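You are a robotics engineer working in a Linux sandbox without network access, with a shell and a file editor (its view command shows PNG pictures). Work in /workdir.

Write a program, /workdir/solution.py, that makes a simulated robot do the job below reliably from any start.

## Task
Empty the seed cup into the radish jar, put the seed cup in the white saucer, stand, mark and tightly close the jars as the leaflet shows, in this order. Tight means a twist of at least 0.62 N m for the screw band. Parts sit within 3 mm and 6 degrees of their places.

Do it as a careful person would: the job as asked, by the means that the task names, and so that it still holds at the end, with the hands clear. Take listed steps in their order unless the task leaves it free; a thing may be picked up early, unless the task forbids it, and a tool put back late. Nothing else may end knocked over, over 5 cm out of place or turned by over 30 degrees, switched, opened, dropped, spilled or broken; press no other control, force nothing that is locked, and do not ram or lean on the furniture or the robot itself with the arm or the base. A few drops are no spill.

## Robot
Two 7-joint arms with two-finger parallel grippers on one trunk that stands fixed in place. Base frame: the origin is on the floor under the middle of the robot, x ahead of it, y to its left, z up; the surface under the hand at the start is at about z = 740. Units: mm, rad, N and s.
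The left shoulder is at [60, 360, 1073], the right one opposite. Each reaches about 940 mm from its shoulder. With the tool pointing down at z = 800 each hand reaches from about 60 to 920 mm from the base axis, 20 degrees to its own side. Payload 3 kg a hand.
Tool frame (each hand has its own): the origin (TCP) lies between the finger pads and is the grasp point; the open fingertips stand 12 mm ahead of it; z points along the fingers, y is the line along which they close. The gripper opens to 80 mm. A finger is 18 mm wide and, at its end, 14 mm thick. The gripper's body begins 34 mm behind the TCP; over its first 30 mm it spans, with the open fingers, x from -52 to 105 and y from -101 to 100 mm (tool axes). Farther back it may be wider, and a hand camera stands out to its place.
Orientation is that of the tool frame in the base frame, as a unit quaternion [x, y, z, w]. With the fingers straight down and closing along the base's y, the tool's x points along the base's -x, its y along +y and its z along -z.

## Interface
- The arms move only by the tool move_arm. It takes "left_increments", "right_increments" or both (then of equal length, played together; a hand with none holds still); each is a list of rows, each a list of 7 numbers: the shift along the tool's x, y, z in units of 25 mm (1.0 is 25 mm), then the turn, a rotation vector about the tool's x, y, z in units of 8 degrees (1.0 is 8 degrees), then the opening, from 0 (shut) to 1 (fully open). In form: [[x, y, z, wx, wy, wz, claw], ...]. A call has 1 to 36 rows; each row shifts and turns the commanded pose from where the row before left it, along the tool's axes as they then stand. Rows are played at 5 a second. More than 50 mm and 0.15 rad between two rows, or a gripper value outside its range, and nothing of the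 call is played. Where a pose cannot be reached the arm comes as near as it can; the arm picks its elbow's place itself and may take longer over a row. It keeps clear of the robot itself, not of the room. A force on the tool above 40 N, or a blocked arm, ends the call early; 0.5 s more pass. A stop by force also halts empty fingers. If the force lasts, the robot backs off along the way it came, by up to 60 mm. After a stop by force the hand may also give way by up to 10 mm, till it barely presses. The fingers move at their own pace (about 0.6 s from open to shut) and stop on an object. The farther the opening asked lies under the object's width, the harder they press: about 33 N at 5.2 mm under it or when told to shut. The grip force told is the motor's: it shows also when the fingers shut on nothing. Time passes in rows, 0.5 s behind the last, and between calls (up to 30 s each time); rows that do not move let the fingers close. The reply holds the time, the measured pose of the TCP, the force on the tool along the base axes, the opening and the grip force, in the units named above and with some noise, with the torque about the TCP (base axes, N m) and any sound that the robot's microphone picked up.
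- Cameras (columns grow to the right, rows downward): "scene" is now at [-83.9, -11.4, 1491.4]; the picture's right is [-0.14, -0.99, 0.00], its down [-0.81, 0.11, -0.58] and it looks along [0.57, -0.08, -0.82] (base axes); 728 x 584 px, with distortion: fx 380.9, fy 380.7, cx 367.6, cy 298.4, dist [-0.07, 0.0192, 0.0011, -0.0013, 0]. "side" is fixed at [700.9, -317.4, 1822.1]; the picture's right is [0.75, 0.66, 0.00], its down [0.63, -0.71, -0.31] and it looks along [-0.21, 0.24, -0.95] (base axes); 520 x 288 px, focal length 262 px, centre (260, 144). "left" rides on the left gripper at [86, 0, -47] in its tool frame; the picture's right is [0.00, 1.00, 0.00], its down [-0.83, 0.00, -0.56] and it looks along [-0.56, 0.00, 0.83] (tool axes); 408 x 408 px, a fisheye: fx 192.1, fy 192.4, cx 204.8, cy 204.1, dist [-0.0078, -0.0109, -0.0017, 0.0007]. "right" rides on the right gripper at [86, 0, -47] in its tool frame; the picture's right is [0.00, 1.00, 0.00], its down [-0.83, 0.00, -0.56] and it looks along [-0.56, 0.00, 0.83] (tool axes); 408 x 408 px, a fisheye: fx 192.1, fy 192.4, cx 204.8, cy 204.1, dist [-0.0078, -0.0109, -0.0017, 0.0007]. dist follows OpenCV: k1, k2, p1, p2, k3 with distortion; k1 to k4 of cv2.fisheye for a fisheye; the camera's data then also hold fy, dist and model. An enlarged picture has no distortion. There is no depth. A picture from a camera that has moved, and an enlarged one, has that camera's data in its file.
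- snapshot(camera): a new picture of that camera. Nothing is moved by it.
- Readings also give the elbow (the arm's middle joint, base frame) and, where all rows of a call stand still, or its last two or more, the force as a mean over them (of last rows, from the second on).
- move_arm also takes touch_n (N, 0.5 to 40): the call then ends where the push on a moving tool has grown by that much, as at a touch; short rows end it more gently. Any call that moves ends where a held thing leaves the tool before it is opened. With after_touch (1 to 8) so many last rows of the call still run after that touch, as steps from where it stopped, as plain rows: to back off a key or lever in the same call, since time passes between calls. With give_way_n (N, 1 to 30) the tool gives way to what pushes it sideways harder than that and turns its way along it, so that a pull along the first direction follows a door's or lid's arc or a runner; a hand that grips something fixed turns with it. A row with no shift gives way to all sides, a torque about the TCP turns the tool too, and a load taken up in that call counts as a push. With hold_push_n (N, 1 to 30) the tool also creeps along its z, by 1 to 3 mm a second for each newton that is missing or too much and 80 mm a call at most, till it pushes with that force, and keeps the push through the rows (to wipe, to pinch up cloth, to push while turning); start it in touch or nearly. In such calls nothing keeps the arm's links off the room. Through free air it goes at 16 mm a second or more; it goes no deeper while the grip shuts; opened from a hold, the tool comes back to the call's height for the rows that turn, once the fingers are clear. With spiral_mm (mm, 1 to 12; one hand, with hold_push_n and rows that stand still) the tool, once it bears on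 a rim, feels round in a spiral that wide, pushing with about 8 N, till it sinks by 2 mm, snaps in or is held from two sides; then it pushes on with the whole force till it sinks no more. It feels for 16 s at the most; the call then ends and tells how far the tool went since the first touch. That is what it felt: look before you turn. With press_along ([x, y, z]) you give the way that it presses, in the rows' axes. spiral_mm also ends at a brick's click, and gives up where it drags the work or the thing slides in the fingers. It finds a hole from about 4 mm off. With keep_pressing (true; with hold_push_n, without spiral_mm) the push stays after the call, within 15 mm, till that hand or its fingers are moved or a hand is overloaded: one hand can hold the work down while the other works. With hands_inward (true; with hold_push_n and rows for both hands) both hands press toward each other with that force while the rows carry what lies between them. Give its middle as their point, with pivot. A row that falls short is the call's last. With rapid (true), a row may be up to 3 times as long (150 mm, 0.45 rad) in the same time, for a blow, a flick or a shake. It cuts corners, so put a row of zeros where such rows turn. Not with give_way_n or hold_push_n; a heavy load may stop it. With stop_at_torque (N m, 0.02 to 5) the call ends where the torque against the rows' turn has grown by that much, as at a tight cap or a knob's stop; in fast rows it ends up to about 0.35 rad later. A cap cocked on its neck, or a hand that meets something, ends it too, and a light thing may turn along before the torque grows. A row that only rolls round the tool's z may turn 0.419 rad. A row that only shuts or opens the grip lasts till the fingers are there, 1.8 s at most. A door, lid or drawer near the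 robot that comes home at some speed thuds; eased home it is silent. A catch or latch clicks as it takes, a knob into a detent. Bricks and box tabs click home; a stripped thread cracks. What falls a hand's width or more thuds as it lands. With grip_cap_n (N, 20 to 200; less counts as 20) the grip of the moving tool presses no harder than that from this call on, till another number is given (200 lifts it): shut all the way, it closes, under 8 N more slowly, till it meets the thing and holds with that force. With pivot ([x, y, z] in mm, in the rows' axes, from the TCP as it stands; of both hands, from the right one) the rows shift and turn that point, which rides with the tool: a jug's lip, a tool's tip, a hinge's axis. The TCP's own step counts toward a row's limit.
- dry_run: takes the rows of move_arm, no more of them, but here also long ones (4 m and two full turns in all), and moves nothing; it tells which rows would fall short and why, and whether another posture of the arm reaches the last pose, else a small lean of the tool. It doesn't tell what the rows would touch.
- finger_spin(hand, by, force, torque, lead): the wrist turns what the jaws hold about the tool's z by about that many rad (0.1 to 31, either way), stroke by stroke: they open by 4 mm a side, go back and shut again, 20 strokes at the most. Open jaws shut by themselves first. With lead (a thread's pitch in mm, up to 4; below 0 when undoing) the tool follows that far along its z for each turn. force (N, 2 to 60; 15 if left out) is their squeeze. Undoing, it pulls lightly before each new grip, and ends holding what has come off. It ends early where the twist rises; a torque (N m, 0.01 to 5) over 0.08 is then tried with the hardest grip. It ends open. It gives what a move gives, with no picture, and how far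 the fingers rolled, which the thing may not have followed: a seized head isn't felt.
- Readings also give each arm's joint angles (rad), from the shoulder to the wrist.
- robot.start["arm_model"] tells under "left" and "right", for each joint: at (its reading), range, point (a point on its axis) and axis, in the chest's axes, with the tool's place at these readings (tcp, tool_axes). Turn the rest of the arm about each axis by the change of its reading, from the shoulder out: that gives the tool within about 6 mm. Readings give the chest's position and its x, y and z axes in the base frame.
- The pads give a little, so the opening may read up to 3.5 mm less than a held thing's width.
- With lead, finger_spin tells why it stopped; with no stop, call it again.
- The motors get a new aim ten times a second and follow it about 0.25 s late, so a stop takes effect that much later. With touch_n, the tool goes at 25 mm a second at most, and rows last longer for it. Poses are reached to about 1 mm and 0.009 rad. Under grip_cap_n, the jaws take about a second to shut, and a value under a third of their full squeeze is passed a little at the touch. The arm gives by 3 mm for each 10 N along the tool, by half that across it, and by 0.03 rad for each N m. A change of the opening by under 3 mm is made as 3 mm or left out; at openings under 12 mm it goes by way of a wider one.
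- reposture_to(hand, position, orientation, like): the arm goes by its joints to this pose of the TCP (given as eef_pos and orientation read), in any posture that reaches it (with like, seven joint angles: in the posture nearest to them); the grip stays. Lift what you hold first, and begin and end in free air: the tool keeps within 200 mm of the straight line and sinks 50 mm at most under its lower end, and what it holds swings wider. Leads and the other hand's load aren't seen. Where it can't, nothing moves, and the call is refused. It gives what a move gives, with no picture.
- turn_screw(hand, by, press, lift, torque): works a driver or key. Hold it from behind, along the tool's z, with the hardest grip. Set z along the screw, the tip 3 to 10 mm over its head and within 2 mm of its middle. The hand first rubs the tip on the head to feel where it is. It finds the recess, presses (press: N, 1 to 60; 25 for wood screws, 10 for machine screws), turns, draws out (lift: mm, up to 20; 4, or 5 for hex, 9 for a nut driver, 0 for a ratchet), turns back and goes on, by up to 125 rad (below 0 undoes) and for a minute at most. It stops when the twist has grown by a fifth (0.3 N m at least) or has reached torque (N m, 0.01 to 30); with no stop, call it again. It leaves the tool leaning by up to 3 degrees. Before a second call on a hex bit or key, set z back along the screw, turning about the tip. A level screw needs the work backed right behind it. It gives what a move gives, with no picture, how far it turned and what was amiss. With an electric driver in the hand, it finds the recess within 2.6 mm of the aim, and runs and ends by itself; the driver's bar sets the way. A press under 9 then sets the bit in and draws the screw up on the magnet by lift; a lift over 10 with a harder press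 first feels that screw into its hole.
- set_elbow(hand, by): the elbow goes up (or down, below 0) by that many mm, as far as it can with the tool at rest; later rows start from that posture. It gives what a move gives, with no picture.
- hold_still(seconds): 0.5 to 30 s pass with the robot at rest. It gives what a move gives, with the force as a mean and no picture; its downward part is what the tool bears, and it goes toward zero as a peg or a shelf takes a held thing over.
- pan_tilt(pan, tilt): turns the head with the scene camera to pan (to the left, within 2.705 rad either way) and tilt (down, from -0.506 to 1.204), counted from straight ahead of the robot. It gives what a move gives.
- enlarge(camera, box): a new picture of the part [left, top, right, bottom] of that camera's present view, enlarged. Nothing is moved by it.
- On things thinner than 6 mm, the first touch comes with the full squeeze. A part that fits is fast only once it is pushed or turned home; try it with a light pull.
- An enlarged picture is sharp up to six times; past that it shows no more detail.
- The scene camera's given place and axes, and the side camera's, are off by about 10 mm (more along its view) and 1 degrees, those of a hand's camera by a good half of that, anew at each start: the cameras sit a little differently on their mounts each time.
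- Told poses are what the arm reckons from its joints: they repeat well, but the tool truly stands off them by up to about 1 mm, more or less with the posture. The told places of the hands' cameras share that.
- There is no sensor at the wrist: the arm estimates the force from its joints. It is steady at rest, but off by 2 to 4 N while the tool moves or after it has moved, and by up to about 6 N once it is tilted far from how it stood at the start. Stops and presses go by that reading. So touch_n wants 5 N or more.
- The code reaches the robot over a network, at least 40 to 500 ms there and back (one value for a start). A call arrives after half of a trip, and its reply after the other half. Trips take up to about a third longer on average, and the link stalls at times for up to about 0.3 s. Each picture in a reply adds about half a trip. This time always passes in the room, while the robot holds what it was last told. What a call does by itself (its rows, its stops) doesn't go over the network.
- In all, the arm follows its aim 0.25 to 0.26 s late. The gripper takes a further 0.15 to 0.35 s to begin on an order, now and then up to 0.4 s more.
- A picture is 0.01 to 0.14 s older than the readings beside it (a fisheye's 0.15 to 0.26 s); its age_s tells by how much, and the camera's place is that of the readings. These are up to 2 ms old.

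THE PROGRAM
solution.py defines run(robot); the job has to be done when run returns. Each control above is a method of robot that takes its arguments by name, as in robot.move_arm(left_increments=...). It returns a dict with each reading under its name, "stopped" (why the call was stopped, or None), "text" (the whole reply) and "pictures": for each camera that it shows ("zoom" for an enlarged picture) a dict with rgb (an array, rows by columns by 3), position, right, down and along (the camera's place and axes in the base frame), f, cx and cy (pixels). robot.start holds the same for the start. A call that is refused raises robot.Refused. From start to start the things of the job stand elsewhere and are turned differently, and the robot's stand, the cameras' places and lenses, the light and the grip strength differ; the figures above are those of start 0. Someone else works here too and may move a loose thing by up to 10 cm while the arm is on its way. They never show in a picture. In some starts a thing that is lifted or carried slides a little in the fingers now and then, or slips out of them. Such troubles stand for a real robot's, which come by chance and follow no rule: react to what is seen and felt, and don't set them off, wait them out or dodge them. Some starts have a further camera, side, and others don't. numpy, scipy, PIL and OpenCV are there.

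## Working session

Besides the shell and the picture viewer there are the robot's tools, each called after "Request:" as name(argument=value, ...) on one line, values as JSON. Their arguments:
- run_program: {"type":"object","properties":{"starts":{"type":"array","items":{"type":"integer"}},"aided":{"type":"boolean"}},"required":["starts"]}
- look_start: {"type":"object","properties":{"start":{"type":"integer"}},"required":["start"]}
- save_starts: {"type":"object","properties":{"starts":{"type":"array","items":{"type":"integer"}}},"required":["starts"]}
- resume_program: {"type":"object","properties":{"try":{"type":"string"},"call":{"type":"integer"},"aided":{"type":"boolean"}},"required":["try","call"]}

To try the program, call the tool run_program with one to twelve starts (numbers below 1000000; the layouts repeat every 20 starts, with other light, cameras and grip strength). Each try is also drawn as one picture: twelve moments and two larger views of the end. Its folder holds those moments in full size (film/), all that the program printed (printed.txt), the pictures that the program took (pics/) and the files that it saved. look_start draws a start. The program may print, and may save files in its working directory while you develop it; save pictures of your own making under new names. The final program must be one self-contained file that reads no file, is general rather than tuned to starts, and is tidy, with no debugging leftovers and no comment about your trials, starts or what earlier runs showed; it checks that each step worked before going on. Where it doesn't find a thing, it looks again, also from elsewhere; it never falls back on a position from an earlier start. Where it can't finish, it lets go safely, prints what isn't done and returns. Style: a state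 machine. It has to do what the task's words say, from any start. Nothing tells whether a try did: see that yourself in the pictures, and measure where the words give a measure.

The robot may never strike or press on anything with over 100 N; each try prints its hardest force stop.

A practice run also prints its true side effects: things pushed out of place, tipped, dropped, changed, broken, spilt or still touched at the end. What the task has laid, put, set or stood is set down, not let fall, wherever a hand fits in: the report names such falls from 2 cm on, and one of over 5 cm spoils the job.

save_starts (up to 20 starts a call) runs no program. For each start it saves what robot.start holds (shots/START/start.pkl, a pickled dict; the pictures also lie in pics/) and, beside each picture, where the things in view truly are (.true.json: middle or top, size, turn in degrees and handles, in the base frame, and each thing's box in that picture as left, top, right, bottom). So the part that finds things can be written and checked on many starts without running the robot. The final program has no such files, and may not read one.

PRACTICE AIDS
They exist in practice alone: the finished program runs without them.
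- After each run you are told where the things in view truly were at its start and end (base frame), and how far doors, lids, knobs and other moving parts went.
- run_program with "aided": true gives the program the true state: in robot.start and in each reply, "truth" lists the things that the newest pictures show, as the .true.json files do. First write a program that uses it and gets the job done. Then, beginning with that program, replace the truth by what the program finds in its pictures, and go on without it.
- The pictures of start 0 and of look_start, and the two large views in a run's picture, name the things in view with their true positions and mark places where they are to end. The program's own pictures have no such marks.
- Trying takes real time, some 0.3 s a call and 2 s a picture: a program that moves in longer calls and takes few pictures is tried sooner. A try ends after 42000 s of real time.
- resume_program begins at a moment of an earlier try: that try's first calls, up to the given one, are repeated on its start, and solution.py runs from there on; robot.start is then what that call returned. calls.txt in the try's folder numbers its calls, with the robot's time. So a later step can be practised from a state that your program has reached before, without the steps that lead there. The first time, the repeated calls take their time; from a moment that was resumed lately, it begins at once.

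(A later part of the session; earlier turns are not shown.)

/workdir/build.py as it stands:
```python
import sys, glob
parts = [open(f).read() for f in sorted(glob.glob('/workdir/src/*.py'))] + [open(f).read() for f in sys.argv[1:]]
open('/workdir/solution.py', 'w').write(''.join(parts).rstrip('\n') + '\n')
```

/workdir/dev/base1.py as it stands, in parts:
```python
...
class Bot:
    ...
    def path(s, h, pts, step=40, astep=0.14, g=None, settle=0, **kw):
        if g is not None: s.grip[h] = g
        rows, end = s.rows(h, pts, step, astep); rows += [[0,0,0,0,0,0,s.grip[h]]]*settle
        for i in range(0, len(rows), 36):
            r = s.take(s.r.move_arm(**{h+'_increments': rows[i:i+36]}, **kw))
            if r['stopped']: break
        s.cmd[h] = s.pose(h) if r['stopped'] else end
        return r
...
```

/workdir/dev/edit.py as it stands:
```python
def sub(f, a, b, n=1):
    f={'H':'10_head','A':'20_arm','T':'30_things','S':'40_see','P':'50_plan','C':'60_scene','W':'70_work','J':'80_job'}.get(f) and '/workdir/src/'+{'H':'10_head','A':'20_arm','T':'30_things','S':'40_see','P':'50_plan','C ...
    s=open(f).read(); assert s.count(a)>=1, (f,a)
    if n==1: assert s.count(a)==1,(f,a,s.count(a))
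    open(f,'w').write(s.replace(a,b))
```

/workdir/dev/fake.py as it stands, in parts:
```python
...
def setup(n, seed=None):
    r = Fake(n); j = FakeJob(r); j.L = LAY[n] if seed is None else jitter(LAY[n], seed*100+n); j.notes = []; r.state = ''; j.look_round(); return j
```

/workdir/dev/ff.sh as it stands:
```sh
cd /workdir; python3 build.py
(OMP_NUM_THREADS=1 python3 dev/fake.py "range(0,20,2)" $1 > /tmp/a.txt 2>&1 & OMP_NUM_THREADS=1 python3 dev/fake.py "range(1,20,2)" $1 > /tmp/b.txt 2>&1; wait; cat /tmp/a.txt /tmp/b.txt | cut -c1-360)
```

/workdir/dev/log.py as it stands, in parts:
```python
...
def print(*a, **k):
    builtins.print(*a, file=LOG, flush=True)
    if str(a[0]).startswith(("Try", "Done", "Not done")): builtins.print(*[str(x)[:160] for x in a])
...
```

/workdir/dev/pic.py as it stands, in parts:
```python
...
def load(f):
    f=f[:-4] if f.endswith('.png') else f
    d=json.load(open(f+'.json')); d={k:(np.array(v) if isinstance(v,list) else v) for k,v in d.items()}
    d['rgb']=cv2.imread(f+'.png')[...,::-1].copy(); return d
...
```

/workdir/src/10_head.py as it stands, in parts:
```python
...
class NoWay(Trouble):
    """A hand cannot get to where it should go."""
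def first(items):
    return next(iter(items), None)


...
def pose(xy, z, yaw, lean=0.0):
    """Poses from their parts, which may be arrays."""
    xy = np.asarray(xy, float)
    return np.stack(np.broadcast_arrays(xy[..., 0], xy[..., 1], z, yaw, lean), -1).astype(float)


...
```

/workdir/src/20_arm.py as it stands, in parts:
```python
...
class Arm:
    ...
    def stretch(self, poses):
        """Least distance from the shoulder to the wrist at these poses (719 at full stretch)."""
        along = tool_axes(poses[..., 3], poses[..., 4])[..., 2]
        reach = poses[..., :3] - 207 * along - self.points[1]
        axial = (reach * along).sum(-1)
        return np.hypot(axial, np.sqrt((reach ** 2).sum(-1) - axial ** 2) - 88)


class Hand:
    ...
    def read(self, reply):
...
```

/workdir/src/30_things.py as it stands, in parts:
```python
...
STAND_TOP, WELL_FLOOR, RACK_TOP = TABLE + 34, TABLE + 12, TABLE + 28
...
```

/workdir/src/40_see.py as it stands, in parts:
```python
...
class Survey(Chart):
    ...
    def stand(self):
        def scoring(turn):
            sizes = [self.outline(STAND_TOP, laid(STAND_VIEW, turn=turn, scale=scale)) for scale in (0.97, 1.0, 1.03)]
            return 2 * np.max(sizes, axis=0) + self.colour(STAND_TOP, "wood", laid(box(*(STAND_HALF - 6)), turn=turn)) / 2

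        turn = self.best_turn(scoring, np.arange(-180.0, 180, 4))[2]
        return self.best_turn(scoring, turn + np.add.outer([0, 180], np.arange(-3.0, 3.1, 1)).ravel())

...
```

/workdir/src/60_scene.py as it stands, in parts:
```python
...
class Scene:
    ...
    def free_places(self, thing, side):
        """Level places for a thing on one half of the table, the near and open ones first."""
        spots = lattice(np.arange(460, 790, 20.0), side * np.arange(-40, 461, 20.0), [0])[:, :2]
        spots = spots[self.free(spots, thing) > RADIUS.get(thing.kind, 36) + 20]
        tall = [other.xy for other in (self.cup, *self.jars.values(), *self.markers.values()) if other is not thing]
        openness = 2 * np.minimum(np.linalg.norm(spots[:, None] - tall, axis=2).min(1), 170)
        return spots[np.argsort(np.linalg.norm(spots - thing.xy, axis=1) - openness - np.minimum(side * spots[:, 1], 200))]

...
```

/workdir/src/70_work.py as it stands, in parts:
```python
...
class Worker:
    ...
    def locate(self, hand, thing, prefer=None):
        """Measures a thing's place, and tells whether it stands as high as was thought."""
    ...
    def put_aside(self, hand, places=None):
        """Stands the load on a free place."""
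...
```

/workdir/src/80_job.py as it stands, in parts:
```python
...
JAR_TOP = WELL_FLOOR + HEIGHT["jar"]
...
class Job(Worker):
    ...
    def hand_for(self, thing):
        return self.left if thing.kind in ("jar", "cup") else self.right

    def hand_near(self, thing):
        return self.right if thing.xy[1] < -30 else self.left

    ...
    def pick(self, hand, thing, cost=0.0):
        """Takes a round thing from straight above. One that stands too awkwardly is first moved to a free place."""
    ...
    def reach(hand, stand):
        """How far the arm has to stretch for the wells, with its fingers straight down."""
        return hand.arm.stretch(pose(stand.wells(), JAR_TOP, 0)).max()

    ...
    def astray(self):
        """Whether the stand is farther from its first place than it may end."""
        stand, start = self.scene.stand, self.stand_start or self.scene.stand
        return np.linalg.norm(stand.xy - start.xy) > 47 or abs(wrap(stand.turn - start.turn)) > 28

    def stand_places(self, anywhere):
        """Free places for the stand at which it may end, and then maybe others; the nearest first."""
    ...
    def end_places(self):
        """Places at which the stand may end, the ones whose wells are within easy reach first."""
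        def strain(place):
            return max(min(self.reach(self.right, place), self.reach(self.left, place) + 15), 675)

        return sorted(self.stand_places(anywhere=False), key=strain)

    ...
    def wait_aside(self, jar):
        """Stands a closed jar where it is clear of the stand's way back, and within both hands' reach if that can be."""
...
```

```bash
cd /workdir; cat src/30_things.py; sed -n 280,300p src/80_job.py; nproc; python3 -c "
import pickle
L=pickle.load(open('dev/lay.pkl','rb'))
for n in range(20): print(n, L[n]['stand'], L[n]['band board'], L[n]['jar board'], L[n]['leaflet'])
"
```

```text
# ---------------------------------------------------------------- the things of the job

SEEDS = ("radish", "mung", "lentil")  # from left to right, seen from the stand's slots
BOARD_FLOOR, BOARD_RIM = TABLE + 6, TABLE + 10
STAND_TOP, WELL_FLOOR, RACK_TOP = TABLE + 34, TABLE + 12, TABLE + 28
HEIGHT = {"jar": 105, "closed jar": 114, "cup": 34, "saucer": 15, "screen": 13, "band": 20, "marker": 48, "stand": 34,
          "lying jar": 58, "lying closed jar": 58, "lying marker": 4, "lying band": 56}
RADIUS = {"jar": 29, "closed jar": 29, "cup": 20, "saucer": 46.5, "screen": 24.5, "band": 28}
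WELL_DEPTH = STAND_TOP - WELL_FLOOR
LABEL_TOP, LABEL_MIDDLE, PLATE_MIDDLE = 76.5, 67.0, 35.0  # over a jar's foot, and over a marker's
LOOK = 195.0  # height of a hand's camera over what it measures
WELL_RADIUS, WELL_PITCH = 30.25, 86
STAND_HALF = np.array([56.0, 132.0])
BOARD_HALF = np.array([155.0, 135.0])


class Thing:
    """Something on the table. Its own x axis (at the angle turn) points away from its front."""

    def __init__(self, kind, xy=(0, 0), turn=0.0, seed=None):
        self.kind, self.seed = kind, seed
        self.xy, self.turn, self.foot = np.array(xy, float), turn, TABLE
        self.tilt = 0  # of a lying band: how far its top is tipped toward its own x axis
        self.tips_to = 0.0  # where the top pointed when it was last laid down
        self.seen = None  # where the head's camera has seen it, till a hand's camera measures it
        self.measured, self.placed = False, False
        self.returned = False  # whether it has been put back after trouble
        self.absent = []  # places at which it was looked for in vain

    def __str__(self):
        return f"{self.seed} {self.kind}" if self.seed else self.kind

    @property
    def top(self):
        return self.foot + HEIGHT[self.kind]

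    def rests_at(self, xy, foot):
        self.xy, self.foot, self.seen, self.measured = np.array(xy), foot, None, True

    def spot(self, back, left):
        """The place of a point given in the thing's own axes."""
        return self.xy + back * heading(self.turn) + left * heading(self.turn + 90)

    def own(self, xy):
        """Places in the thing's own axes."""
        return (xy - self.xy) @ heading(np.array([self.turn, self.turn + 90])).T

    def well(self, seed):
        return self.spot(14, WELL_PITCH * (1 - SEEDS.index(seed)))

    def wells(self):
        return np.array([self.well(seed) for seed in SEEDS])

    def slot(self, seed):
        return self.spot(-42, WELL_PITCH * (1 - SEEDS.index(seed)))

    def blocks(self):
        """Upright blocks (x, y, turn, half depth, half width, rounding, top) that enclose it."""
        def block(back, left, depth, width, top):
            return (*self.spot(back, left), self.turn, depth, width, 0, top)

        if self.kind in RADIUS:
            return [(*self.xy, 0, 0, 0, RADIUS[self.kind], self.top)]
        if self.kind == "marker":
            return [block(0, 0, 2, 22, self.top)]
        if self.kind == "stand":
            return [block(0, 0, *STAND_HALF, STAND_TOP)]
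        if self.kind == "leaflet":
            return [block(95, 0, 95 - 16 * k, 212, TABLE + 53 * (k + 1)) for k in range(5)]
        depth, width = BOARD_HALF
        rims = [block(s * (depth - 2), 0, 2, width, BOARD_RIM) for s in (1, -1)]
        rims += [block(0, s * (width - 2), depth, 2, BOARD_RIM) for s in (1, -1)]
        rack = [block(100, 0, 11, 110, RACK_TOP)] if self.kind == "band board" else []
        return [block(0, 0, depth, width, BOARD_FLOOR)] + rims + rack


def ring(radius, start=0, end=360):
    """Points and normals along an arc."""
    normals = heading(np.linspace(start, end, int(radius * (end - start) / 60) + 4, endpoint=False))
    return radius * normals, normals


def line(start, end):
    """Points and normals along a line."""
    start, end = np.array(start, float), np.array(end, float)
    points = np.linspace(start, end, int(np.linalg.norm(end - start)) + 2)
    return points, np.tile(heading(bearing(end - start) - 90), (len(points), 1))


def box(depth, width):
    """Points and normals round a rectangle with these half sides."""
    corners = [(depth, -width), (depth, width), (-depth, width), (-depth, -width)]
    return joined(line(corners[k - 1], corners[k]) for k in range(4))


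def hoop(along, radius):
    """Points and normals of a circle round a lying jar, as seen from over its label."""
    across, up = radius * heading(np.linspace(20, 160, 40)).T
    points = np.stack(np.broadcast_arrays(along, across), -1) * (LOOK / (LOOK - up))[:, None]
    return points, np.tile([1.0, 0.0], (len(points), 1))


def band_middle(tilt):
    """Height of a tipped band's middle over its foot."""
    return float(abs(heading(tilt)) @ [HEIGHT["band"] / 2, RADIUS["band"]])


def tipped_band(tilt):
    """Points and normals of a band whose top is tipped toward the x axis, as seen from over its middle."""
    def arc(radius, height, start=0, end=360):
        forward, across = radius * heading(np.linspace(start, end, (end - start) // 3)).T
        along, up = np.outer(heading(-tilt), forward) + height * heading(90 - tilt)[:, None]
        points = np.stack([along, across], -1) * (LOOK / (LOOK - up))[:, None]
        return points, heading(bearing(np.gradient(points, axis=0).T) - 90)

    upper, hole = (10, 19.65) if tilt < 90 else (-10, 26.5)
    if tilt % 180 == 0:
        return joined([arc(28, upper), arc(19.65, 10)])
    face = [arc(28, upper, 90, 270)] if tilt == 90 else [arc(28, upper), arc(hole, upper)]
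    reach = 10 * heading(tilt)[1]
    ribs = [(arc(28, height, 126, 234)[0], np.tile([0.0, 1.0], (36, 1))) for height in (-6, -2, 2, 6) if abs(tilt - 90) < 20]
    return joined([*face, arc(28, -upper, 90, 270), sides(-reach, reach, 28), *ribs])


def sides(start, end, half):
    """Points and normals along two lines on either side of the x axis."""
    return joined(line((start, s * half), (end, s * half)) for s in (1, -1))


def joined(outlines):
    return tuple(np.vstack(part) for part in zip(*outlines))


def laid(outline, xy=(0, 0), turn=0.0, scale=1.0):
    axes = heading(np.array([turn, turn + 90]))
    return scale * outline[0] @ axes + xy, outline[1] @ axes


def in_a_row(outline, back):
    """An outline repeated at the stand's three stations."""
    return joined(laid(outline, (back, WELL_PITCH * k)) for k in (1, 0, -1))


SLOT_VIEW = box(2.5, 8.5)
MARKER_VIEW = joined([box(2, 22.2)] + 6 * [sides(-1.3, 1.3, 22.2)])
# Lying things are placed by the middle of the label or the plate, and their x axis points to their top.
BODY_VIEW = joined([hoop(-9.3, 29.2), hoop(9.3, 29.2), hoop(-66, 28), sides(-63, 16, 29.2)])
LYING_VIEW = {"lying jar": joined([BODY_VIEW, sides(27, 37, 25), hoop(38, 25)]),
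              "lying closed jar": joined([BODY_VIEW, sides(28, 46, 28), hoop(27, 28), hoop(47, 28)]),
              "lying marker": joined([box(13, 22), sides(-33, -14, 8), sides(-33, -14, 8)])}
TIPPED_VIEW = {tilt: tipped_band(tilt) for tilt in range(0, 181, 15)}
STAND_VIEW = joined([in_a_row(ring(WELL_RADIUS), 14), in_a_row(SLOT_VIEW, -42), box(*STAND_HALF)])


    def workable(self, stand):
        """Whether both hands can do their work with the stand in this place and the jars in it."""
        scene, hand = self.scene, self.right
        wells = stand.wells()
        if max(self.reach(self.left, stand), self.reach(hand, stand)) > 692 or abs(stand.turn) > 95:
            return False
        blocks = scene.blocks(scene.stand, *scene.parts) + stand.blocks()
        spins = pose(wells[:, None], JAR_TOP - 8, np.arange(0, 360, 30))
        if hand_room(spins, hand_shape(70), blocks).min() < 12:
            return False
        blocks += [(*well, 0, 0, 0, RADIUS["jar"], BAND_HOME + HEIGHT["band"]) for well in wells]
        hang, _, opening, _ = GRIP["marker"]
        picks = np.array([pose(marker.xy, marker.foot + hang, marker.turn, MARKER_LEAN) for marker in scene.markers.values()])
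        if hand_room(picks, hand_shape(opening + 16), blocks).min() < 8:
            return False
        puts = [pose(stand.slot(seed), WELL_FLOOR + hang, marker_yaw(stand) + error, MARKER_LEAN)
                for seed in SEEDS for error in (-3, 3)]
        ways = routes(hand.home, puts, height=carry_height(hang))
        return any(len(list(rank_ways(hand.arm, posture, ways, 0.0, hand_shape(opening), blocks, 5.0, 0.22))) == len(ways)
                   for posture in (ELBOW_UP, ELBOW_OUT))
2
0 ([697.0, -4.0], 8.0) (array([ 645., -315.]), 0.0) ([661.0, 295.0], 2.0) (array([853., -14.]), np.float64(0.0))
1 ([615.0, -37.0], 104.0) (array([ 595., -315.]), 0.0) (array([595., 293.]), np.float64(-1.0)) (array([787., -17.]), np.float64(-3.0))
2 ([617.0, 8.0], 1.0) (array([ 693.01523048, -344.25475936]), -1.0) (array([683., 288.]), np.float64(0.0)) (array([901.,  -6.]), np.float64(-3.0))
3 ([572.0, 3.0], -90.0) (array([ 591.13704652, -296.23359562]), 3.0) (array([614., 287.]), np.float64(3.0)) (array([792.,  -9.]), np.float64(0.0))
4 ([620.0, 46.0], -117.0) (array([ 637.24359497, -262.02435263]), -4.0) ([645.0, 345.0], 0.0) (array([856.,  64.]), np.float64(-3.0))
5 ([556.0, -97.0], -90.0) (array([ 588.18523993, -353.20883092]), -12.0) (array([594., 299.]), np.float64(-1.0)) (array([806., -21.]), np.float64(3.0))
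6 ([683.0, -16.0], -3.0) (array([ 645., -315.]), 0.0) ([644.0, 294.0], -9.0) (array([885., -30.]), np.float64(9.0))
7 ([601.0, -6.0], 141.0) (array([ 588.0609173 , -343.48994967]), 2.0) ([595.0, 295.0], 0.0) (array([835., -36.]), np.float64(3.0))
8 ([794.0, 59.0], 96.0) (array([ 741.54781046, -287.54715367]), -6.0) (array([752., 343.]), np.float64(1.0)) (array([956.,  43.]), np.float64(-3.0))
9 ([676.0, 48.0], -175.0) (array([ 595., -265.]), 0.0) ([595.0, 345.0], 0.0) (array([862.,  32.]), np.float64(3.0))
10 ([709.0, -9.0], 26.0) (array([ 695., -315.]), 0.0) (array([703., 281.]), np.float64(2.0)) (array([893., -15.]), np.float64(0.0))
11 ([643.0, -5.0], -16.0) (array([ 590., -305.]), 0.0) ([596.0, 296.0], 2.0) (array([813., -21.]), np.float64(3.0))
12 ([614.0, 45.0], 5.0) (array([ 594.13704652, -254.23359562]), 3.0) ([612.0, 350.0], 3.0) (array([792.,  37.]), np.float64(0.0))
13 ([776.0, 0.0], -117.0) (array([ 750.13704652, -288.23359562]), 3.0) (array([748., 362.]), np.float64(0.0)) (array([978.,  56.]), np.float64(-3.0))
14 ([613.0, 60.0], 82.0) (array([ 645.13704652, -259.76640438]), -3.0) (array([647., 348.]), np.float64(-1.0)) (array([837.,  38.]), np.float64(-3.0))
15 ([552.0, -12.0], 88.0) (array([ 590.13704652, -326.76640438]), -3.0) (array([588., 300.]), np.float64(2.0)) (array([820.,  -4.]), np.float64(-3.0))
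16 ([705.0, 46.0], 176.0) (array([ 641.0609173 , -274.51005033]), -2.0) (array([667., 338.]), np.float64(1.0)) (array([889.,  44.]), np.float64(-6.0))
17 ([712.0, 35.0], -4.0) (array([ 652.38053019, -305.71557427]), 5.0) (array([642., 345.]), np.float64(-1.0)) (array([876.,  33.]), np.float64(3.0))
18 ([728.0, 39.0], -1.0) (array([ 745., -265.]), 0.0) (array([744., 343.]), np.float64(0.0)) (array([944.,  37.]), np.float64(3.0))
19 ([598.0, -81.0], -113.0) (array([ 585.0609173 , -362.51005033]), -2.0) (array([592., 245.]), np.float64(0.0)) (array([812., -61.]), np.float64(-6.0))
```

```bash
cd /workdir; cat runs/065_*/log.txt | tail -30 | cut -c1-400
```

```text
[47 631s]   overlook right
[57 646s]   sight closed jar h 195 aside 2 score 0.22 [ 622.51 -133.72] moved [  2.51 -11.72] dz -17.5 err [-8.49 12.28] tilt 90
[63 655s]   any_way [ 600.93 -219.15] 0.27 [ 572.93 -217.15] 4.0
[66 658s]   any_way [ 604.48 -135.02] 0.39 [ 598.48 -126.02] -28.0
[69 662s]   sight lying closed jar h 195 aside 1 score 0.49 [ 600.2  -127.03] moved [ 1.72 -1.01] dz 2.4 err [13.2  -6.03] tilt 90
[80 682s]    took mung lying closed jar yaw 151 own [14.76  0.25] dz -5.8 tilt 90 gap 57.6 grip 32.7
[86 696s]    over mung closed jar yaw 150 own [-7.75 -0.78] dz 36.1 tilt 1 gap 57.6 grip 32.6
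[87 701s]    landed [-0.4 -0.1  0.6] 
[92 708s]   sight closed jar h 196 aside 1 score 0.75 [ 525.45 -122.48] moved [ 5.45 -2.48] dz -0.4 err [0.45 0.52] tilt 0
[95 710s]   sight closed jar h 196 aside 0 score 0.73 [ 525.47 -122.49] moved [ 0.02 -0.01] dz -0.7 err [0.47 0.51] tilt 0
[101 716s]   sight closed jar h 73 aside 86 score 0.76 [ 524.25 -122.61] moved [-1.23 -0.12] dz 1.8 err [-0.75  0.39] tilt 0
[106 721s]    took mung closed jar yaw 150 own [ 0.94 -0.03] dz -7.4 tilt 1 gap 55.4 grip 33.3
[109 725s]   sight well h 282 aside 0 score 0.85 [667.75   7.79] moved [-0.01  0.38] dz 3.4 err None tilt None
[115 734s]    over mung closed jar yaw 150 own [0.46 0.61] dz -8.2 tilt 0 gap 55.4 grip 33.0
[116 740s]    landed [ 0.85 -0.89  0.1 ] 
[121 745s]   sight closed jar h 195 aside 0 score 0.85 [668.14   8.32] moved [0.39 0.53] dz -0.1 err [1.14 0.32] tilt 0
[124 750s] mung marker [642.0, -238.0, 748.0]
[128 752s]   overlook left
[135 766s]   overlook right
[145 780s]   sight marker h 194 aside 2 score 0.17 [ 633.01 -208.77] moved [-1.99 16.23] dz 8.7 err [-8.99 29.23] tilt 90
[151 788s]   any_way [ 630.92 -232.95] 0.78 [ 637.92 -227.95] 120.0
[154 793s]   any_way [711.45   9.92] 0.26 [711.45  -9.08] 32.0
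[157 797s]   sight lying marker h 208 aside 2 score 0.81 [ 637.69 -227.14] moved [-0.23  0.81] dz 3.0 err [-4.31 10.86] tilt 90
[171 822s]    took mung lying marker yaw 120 own [-22.31   0.7 ] dz -13.2 tilt 90 gap 42.8 grip 19.2
[174 827s]   sight marker h 195 aside 1 score 0.06 [620.97 -22.26] moved [ 1.71 -1.69] dz -10.1 err [ 49.97 -67.26] tilt 40
[177 829s]   sight slot h 215 aside 2 score 0.67 [619.33 -20.02] moved [0.08 0.55] dz 3.7 err None tilt None
[182 840s]    over mung marker yaw 30 own [13.21 -0.12] dz -22.0 tilt 0 gap 42.8 grip 19.7
[183 845s]    landed [-0.23 -0.38  1.2 ] 
[188 850s]   sight marker h 195 aside 1 score 0.56 [619.84 -19.65] moved [0.5  0.37] dz -0.2 err [0.84 0.35] tilt 0
[191 853s]   sight marker h 195 aside 1 score 0.56 [619.83 -19.68] moved [-0.01 -0.04] dz -0.5 err [0.83 0.32] tilt 0
```

```bash
cd /workdir/dev; cat > /tmp/ed.py <<'EOF'
from edit import sub
sub('J', '''    def workable(self, stand):''', '''    def strain(self, hand, stand):
        """How hard it is for a hand to put the closed jars into the stand. The right one has them after tightening."""
        return max(self.reach(hand, stand), 675) + 22 * (hand is self.left)

    def hand_at(self, stand):
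        return min(self.hands, key=lambda hand: self.strain(hand, stand))

    def workable(self, stand):''')
sub('J', '''        def strain(place):
            return max(min(self.reach(self.right, place), self.reach(self.left, place) + 15), 675)

        return sorted(self.stand_places(anywhere=False), key=strain)
''', '''        places = sorted(self.stand_places(anywhere=False), key=lambda place: self.strain(self.hand_at(place), place))
        if not places:
            raise NoWay("the stand's first place is not free")
        return places
''')
sub('J', '''        """Stands a closed jar where it is clear of the stand's way back, and within both hands' reach if that can be."""
        end = first(self.end_places())
        if not end:
            raise NoWay("the stand's first place is not free")
        places = [xy for xy in self.scene.free_places(jar, self.right.side)
                  if all(np.linalg.norm(xy - stand.xy) > 195 for stand in (self.scene.stand, end))]
        self.pick(self.right, jar)
        self.put_aside(self.right, sorted(places, key=lambda xy: self.left.arm.stretch(pose(xy, JAR_TOP, 0)) > 660))
        jar.placed = True
        self.locate(self.right, jar)
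''', '''        """Stands a closed jar clear of the stand's way back, on the side of the hand that will put it in again."""
        end = self.end_places()[0]
        hand = self.hand_at(end)
        self.pick(hand, jar)
        self.put_aside(hand, [xy for xy in self.scene.free_places(jar, hand.side)
                              if min(np.linalg.norm(xy - stand.xy) for stand in (self.scene.stand, end)) > 195])
        jar.placed = True
        self.locate(hand, jar)
''')
sub('J', '''        too_far = self.reach(self.right, stand) > max(self.reach(self.left, stand), 700)
        hand = self.left if too_far else self.hand_for(jar)
''', '''        hand = self.hand_for(jar)
''')
sub('J', '''        if self.astray() and self.end_places():
            self.wait_aside(jar)
''', '''        with suppress(NoWay):
            if self.astray() and self.hand_at(self.end_places()[0]) is hand:
                self.wait_aside(jar)
''')
sub('J', '''        return self.left if thing.kind in ("jar", "cup") else self.right
''', '''        """The hand that has a thing, or else the one on whose side it belongs."""
        for hand in self.hands:
            if hand.held is thing:
                return hand
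        if thing.kind == "closed jar":
            return self.hand_at(self.scene.stand) if thing.foot == WELL_FLOOR else self.hand_near(thing)
        return self.left if thing.kind in ("jar", "cup") else self.right
''')
EOF
python3 /tmp/ed.py; cd ..; python3 build.py; time python3 dev/fake.py "[8,16,18,13]" | cut -c1-500
```

```text
8 861s 505 calls cpu 14 stand ([794.0, 59.0], 96.0) -> [752.  59.] 121 ['@[685.0, 30.0]15', '@[752.0, 59.0]121'] Trying to put the radish jar back: the left hand has no free way to a view Trying to stand the radish jar: the left hand has no free way to a view
16 904s 531 calls cpu 11 stand ([705.0, 46.0], 176.0) -> [705.  46.] 176 ['@[670.0, 45.0]45', 'left radish closed jar:-180', 'left mung closed jar:-240/-20']    LIMIT put the radish jar back left [ 500.  400. 1120.  -60.   -0.] [ 2.19  0.66  2.53 -0.05  2.59  1.63  1.36] 14.0 Trying to put the lentil jar back: the left hand has no free way to a view Trying to stand the lentil jar: the left hand has no free way to a view
18 847s 506 calls cpu 14 stand ([728.0, 39.0], -1.0) -> [718.  50.] -26 ['@[670.0, 15.0]0', '@[718.0, 50.0]-26'] Trying to put the radish jar back: the left hand has no free way to a view Trying to stand the radish jar: the left hand has no free way to a view
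13 931s 541 calls cpu 12 stand ([776.0, 0.0], -117.0) -> [734.   0.] -142 ['@[685.0, 0.0]0', '@[734.0, 0.0]-142'] Done.Traceback (most recent call last):
  File "/tmp/ed.py", line 1, in <module>
    from edit import sub
ModuleNotFoundError: No module named 'edit'

real	0m52.356s
user	0m51.877s
sys	0m0.667s
```

```bash
cd /workdir/dev; python3 - <<'EOF'
s=open('/tmp/ed.py').read()
s=s.replace('''        if thing.kind == "closed jar":
            return self.hand_at(self.scene.stand) if thing.foot == WELL_FLOOR else self.hand_near(thing)
''','''        if thing.kind == "closed jar":
            return self.left if thing.xy[1] > -150 * self.hand_at(self.scene.stand).side else self.right
''')
open('/tmp/ed.py','w').write(s)
EOF
PYTHONPATH=/workdir/dev python3 /tmp/ed.py; cd ..; python3 build.py; time python3 dev/fake.py "[8,16,18,13]" | cut -c1-500
```

```text
8 1039s 609 calls cpu 15 stand ([794.0, 59.0], 96.0) -> [752.  59.] 121 ['@[685.0, 30.0]15', 'left radish closed jar:-60', 'left mung closed jar:-105', 'left lentil closed jar:-150', '@[752.0, 59.0]121', 'left radish closed jar:-135', 'left mung closed jar:-135', 'left lentil closed jar:-135/-20'] Done.
16 916s 538 calls cpu 10 stand ([705.0, 46.0], 176.0) -> [694.  46.] -159 ['@[670.0, 45.0]45', '@[694.0, 46.0]-159'] Done.
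18 940s 554 calls cpu 14 stand ([728.0, 39.0], -1.0) -> [696.  28.] 24 ['@[670.0, 15.0]0', '@[696.0, 28.0]24'] Done.
13 931s 541 calls cpu 12 stand ([776.0, 0.0], -117.0) -> [734.   0.] -142 ['@[685.0, 0.0]0', '@[734.0, 0.0]-142'] Done.
real	0m51.745s
user	0m51.256s
sys	0m0.672s
```

```bash
cd /workdir; bash dev/ff.sh; cat > /tmp/t.py <<'EOF'
import sys; sys.path.insert(0,'/workdir/dev')
from fake import *
j=setup(18)
for p in list(j.stand_places(False))[:400]:
    r=(j.reach(j.left,p), j.reach(j.right,p))
    if max(r)<705: print(p.xy, p.turn, np.round(r), j.workable(p))
EOF
python3 /tmp/t.py
```

```text
0 785s 472 calls cpu 7 stand ([697.0, -4.0], 8.0) -> [676.   6.] 8 ['@[676.0, 6.0]8'] Done.
2 777s 472 calls cpu 6 stand ([617.0, 8.0], 1.0) -> [628.   8.] 1 ['@[628.0, 8.0]1'] Done.
4 959s 559 calls cpu 12 stand ([620.0, 46.0], -117.0) -> [630.  46.] -117 ['@[625.0, 45.0]0', '@[630.0, 46.0]-117'] Done.
6 787s 474 calls cpu 7 stand ([683.0, -16.0], -3.0) -> [683.  -6.] -3 ['@[683.0, -6.0]-3'] Done.
8 1039s 609 calls cpu 14 stand ([794.0, 59.0], 96.0) -> [752.  59.] 121 ['@[685.0, 30.0]15', 'left radish closed jar:-60', 'left mung closed jar:-105', 'left lentil closed jar:-150', '@[752.0, 59.0]121', 'left radish closed jar:-135', 'left mung closed jar:-135', 'left lentil closed jar:-135/-20'] Done.
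10 809s 487 calls cpu 8 stand ([709.0, -9.0], 26.0) -> [678.  -9.] 1 ['@[678.0, -9.0]1'] Done.
12 783s 472 calls cpu 6 stand ([614.0, 45.0], 5.0) -> [614.  56.] 5 ['@[614.0, 56.0]5'] Done.
14 812s 491 calls cpu 8 stand ([613.0, 60.0], 82.0) -> [613.  60.] 82 [] Done.
16 916s 538 calls cpu 9 stand ([705.0, 46.0], 176.0) -> [694.  46.] -159 ['@[670.0, 45.0]45', '@[694.0, 46.0]-159'] Done.
18 940s 554 calls cpu 13 stand ([728.0, 39.0], -1.0) -> [696.  28.] 24 ['@[670.0, 15.0]0', '@[696.0, 28.0]24'] Done.
1 825s 492 calls cpu 11 stand ([615.0, -37.0], 104.0) -> [604. -37.] 79 ['@[604.0, -37.0]79'] Done.
3 915s 540 calls cpu 17 stand ([572.0, 3.0], -90.0) -> [572.   3.] -90 ['@[595.0, 0.0]45'] Done.
5 915s 540 calls cpu 21 stand ([556.0, -97.0], -90.0) -> [566. -97.] -90 ['@[640.0, -45.0]0', '@[566.0, -97.0]-90'] Done.
7 925s 541 calls cpu 9 stand ([601.0, -6.0], 141.0) -> [601.  -6.] 141 ['@[595.0, 0.0]90'] Done.
9 916s 541 calls cpu 9 stand ([676.0, 48.0], -175.0) -> [676.  48.] -162 ['@[670.0, 45.0]45', '@[676.0, 48.0]-162'] Done.
11 773s 471 calls cpu 6 stand ([643.0, -5.0], -16.0) -> [643.   6.] -4 ['@[643.0, 6.0]-4'] Done.
13 931s 541 calls cpu 11 stand ([776.0, 0.0], -117.0) -> [734.   0.] -142 ['@[685.0, 0.0]0', '@[734.0, 0.0]-142'] Done.
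15 757s 459 calls cpu 6 stand ([552.0, -12.0], 88.0) -> [552. -12.] 88 [] Done.
17 781s 472 calls cpu 7 stand ([712.0, 35.0], -4.0) -> [680.  14.] 8 ['@[680.0, 14.0]8'] Done.
19 963s 557 calls cpu 26 stand ([598.0, -81.0], -113.0) -> [598. -81.] -113 ['@[640.0, -45.0]0'] Done.
```

```bash
cd /workdir; cat dev/log.py; cp -r src bak/src_v9; python3 build.py dev/log.py; python3 -c "import solution"
```

```text
# ================= dev only
import builtins, pickle
LOG = open("log.txt", "w")
def print(*a, **k):
    builtins.print(*a, file=LOG, flush=True)
    if str(a[0]).startswith(("Try", "Done", "Not done")): builtins.print(*[str(x)[:160] for x in a])
np.set_printoptions(precision=1, suppress=True, linewidth=200)
NAMES = {"jar": "jar", "cup": "seed cup", "saucer": "saucer", "screen": "screen", "band": "screw band", "marker": "marker", "stand": "stand", "well": None, "slot": None, "label": "jar", "closed jar": "screw band", "lying jar": "jar", "lying closed jar": "jar", "lying marker": "marker", "upturned band": "screw band", "lying band": "screw band"}
PEEK = True


class Spy:
    def __init__(self, robot):
        self._r, self.truth, self.t, self.n = robot, robot.start.get("truth") or [], 0, 0
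        self.start, self.Refused, self.pic = robot.start, robot.Refused, None

    def __getattr__(self, name):
        def call(**kw):
            reply = getattr(self._r, name)(**kw)
            self.n += 1
            self.t = reply.get("t", self.t)
            if reply.get("pictures"):
                self.truth, self.pic = reply.get("truth") or [], reply["pictures"].get("zoom")
            for l in reply["text"].split("\n"):
                if "sound" in l.lower() or "heard" in l.lower(): print(f"   [{self.n}] {l[:150]}")
            if reply.get("stopped") and "as was asked" not in str(reply["stopped"]): print(f"   [{self.n}] stopped: {reply['stopped'][:200]}")
            return reply
        return call

    def true(self, kind, xy):
        c = [t for t in self.truth if NAMES[kind] and t["name"].endswith(NAMES[kind])]
        if not c: return None
        t = min(c, key=lambda t: np.linalg.norm(np.array((t.get("centre") or t["top"])[:2]) - xy))
        return np.array(t.get("centre") or t["top"], float), t.get("tilt"), t.get("yaw"), t.get("foot_top_z")


class LogJob(Job):
    def say(self, *a): print(f"[{self.robot.n} {self.robot.t:.0f}s]", *a, flush=True)

    def keep(self, tag, hand, **more):
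        with open("views.pkl", "ab") as f:
            pickle.dump(dict(tag=tag, n=self.robot.n, pic=self.robot.pic, at=hand.at, axes=hand.axes, mount=hand.mount, goal=hand.goal, hang=hand.hang, origin=hand.origin, truth=self.robot.truth, **more), f)

    def peek(self, hand, what):
        if not PEEK or "truth" not in self.robot.start or hand.held.kind == "stand": return
        hand.look_at(hand.at[:2], hand.at[2] - (15 if hand.held.kind == "marker" else 0), 42)
        t = self.robot.true(hand.held.kind, hand.at[:2])
        self.keep(what, hand, kind=hand.held.kind, true=t)
        if t:
            d = t[0] - hand.at; own = heading(np.array([hand.goal[3], hand.goal[3] + 90])) @ d[:2]
            self.say("  ", what, hand.held, "yaw", round(hand.goal[3]), "own", own, "dz", round(d[2], 1), "tilt", t[1], "gap", hand.gap, "grip", hand.reply[hand.name + "_finger_force"])

    def sight(self, hand, kind, xy, z, turn=None, within=8.0):
        out = super().sight(hand, kind, xy, z, turn, within)
        t = self.robot.true(kind, out[1])
        cam = hand.at + hand.axes @ hand.lens_at
        self.say("  sight", kind, f"h {cam[2] - z:.0f} aside {np.linalg.norm(cam[:2] - xy):.0f} score {out[0]:.2f}", out[1], "moved", out[1] - xy, "dz", round(out[3] - z, 1), "err", None if t is None else out[1] - t[0][:2], "tilt", t and t[1])
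        self.keep("sight", hand, kind=kind, xy=xy, z=z, turn=turn, within=within, true=t)
        return out

    def calibrate(self, hand):
        super().calibrate(hand); self.say("  mount", hand.mount.round(2).tolist())

    def take(self, hand, thing, way):
        super().take(hand, thing, way); self.peek(hand, "took")

    def lower(self, hand, way, slack=SLIDE, play=None):
        self.peek(hand, "over"); move = hand.move
        def spy(*a, **k):
            r = move(*a, **k)
            if k.get("touch_n"): self.say("   landed", hand.at - way[-1, :3], "" if r else "no stop")
            return r
        hand.move = spy
        try: super().lower(hand, way, slack, play)
        finally: del hand.move

    def seed_left(self, hand):
        r = super().seed_left(hand); self.say("  seed left", r); self.keep("seed", hand); return r

    def stroke(self, hand, band):
        f = band.foot; r = Job.stroke(hand, band); self.say("  stroke", round(f, 1), round(band.foot, 1), r); return r

    def twist(self):
        top, hold, roll, seq, gaps = self.right, self.left, self.right.roll, [], []
        def spy(*a, **k):
            r = roll(*a, **k); seq.append((top.moment[2], -top.reply["left_moment"][2])); gaps.append(top.gap); return r
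        top.roll = spy
        try: r = super().twist()
        finally: del top.roll
        self.say("  twist", round(r, 2), "grip", top.reply["right_finger_force"], top.reply["left_finger_force"], " ".join(f"{10 * a:.0f}/{10 * b:.0f}" for a, b in seq), "gap", min(gaps), hold.gap, "F", top.force)
        self.peek(top, "twisted")
        return r

    def overlook(self, hand):
        self.say("  overlook", hand.name); return super().overlook(hand)


def run(robot):
    job = LogJob(Spy(robot))
    def logged(name, f):
        def g(): job.say(name); f()
        return g
    job.states = [s._replace(action=logged(s.name, s.action)) for s in job.states]
    job.run()
    job.say("end")
```

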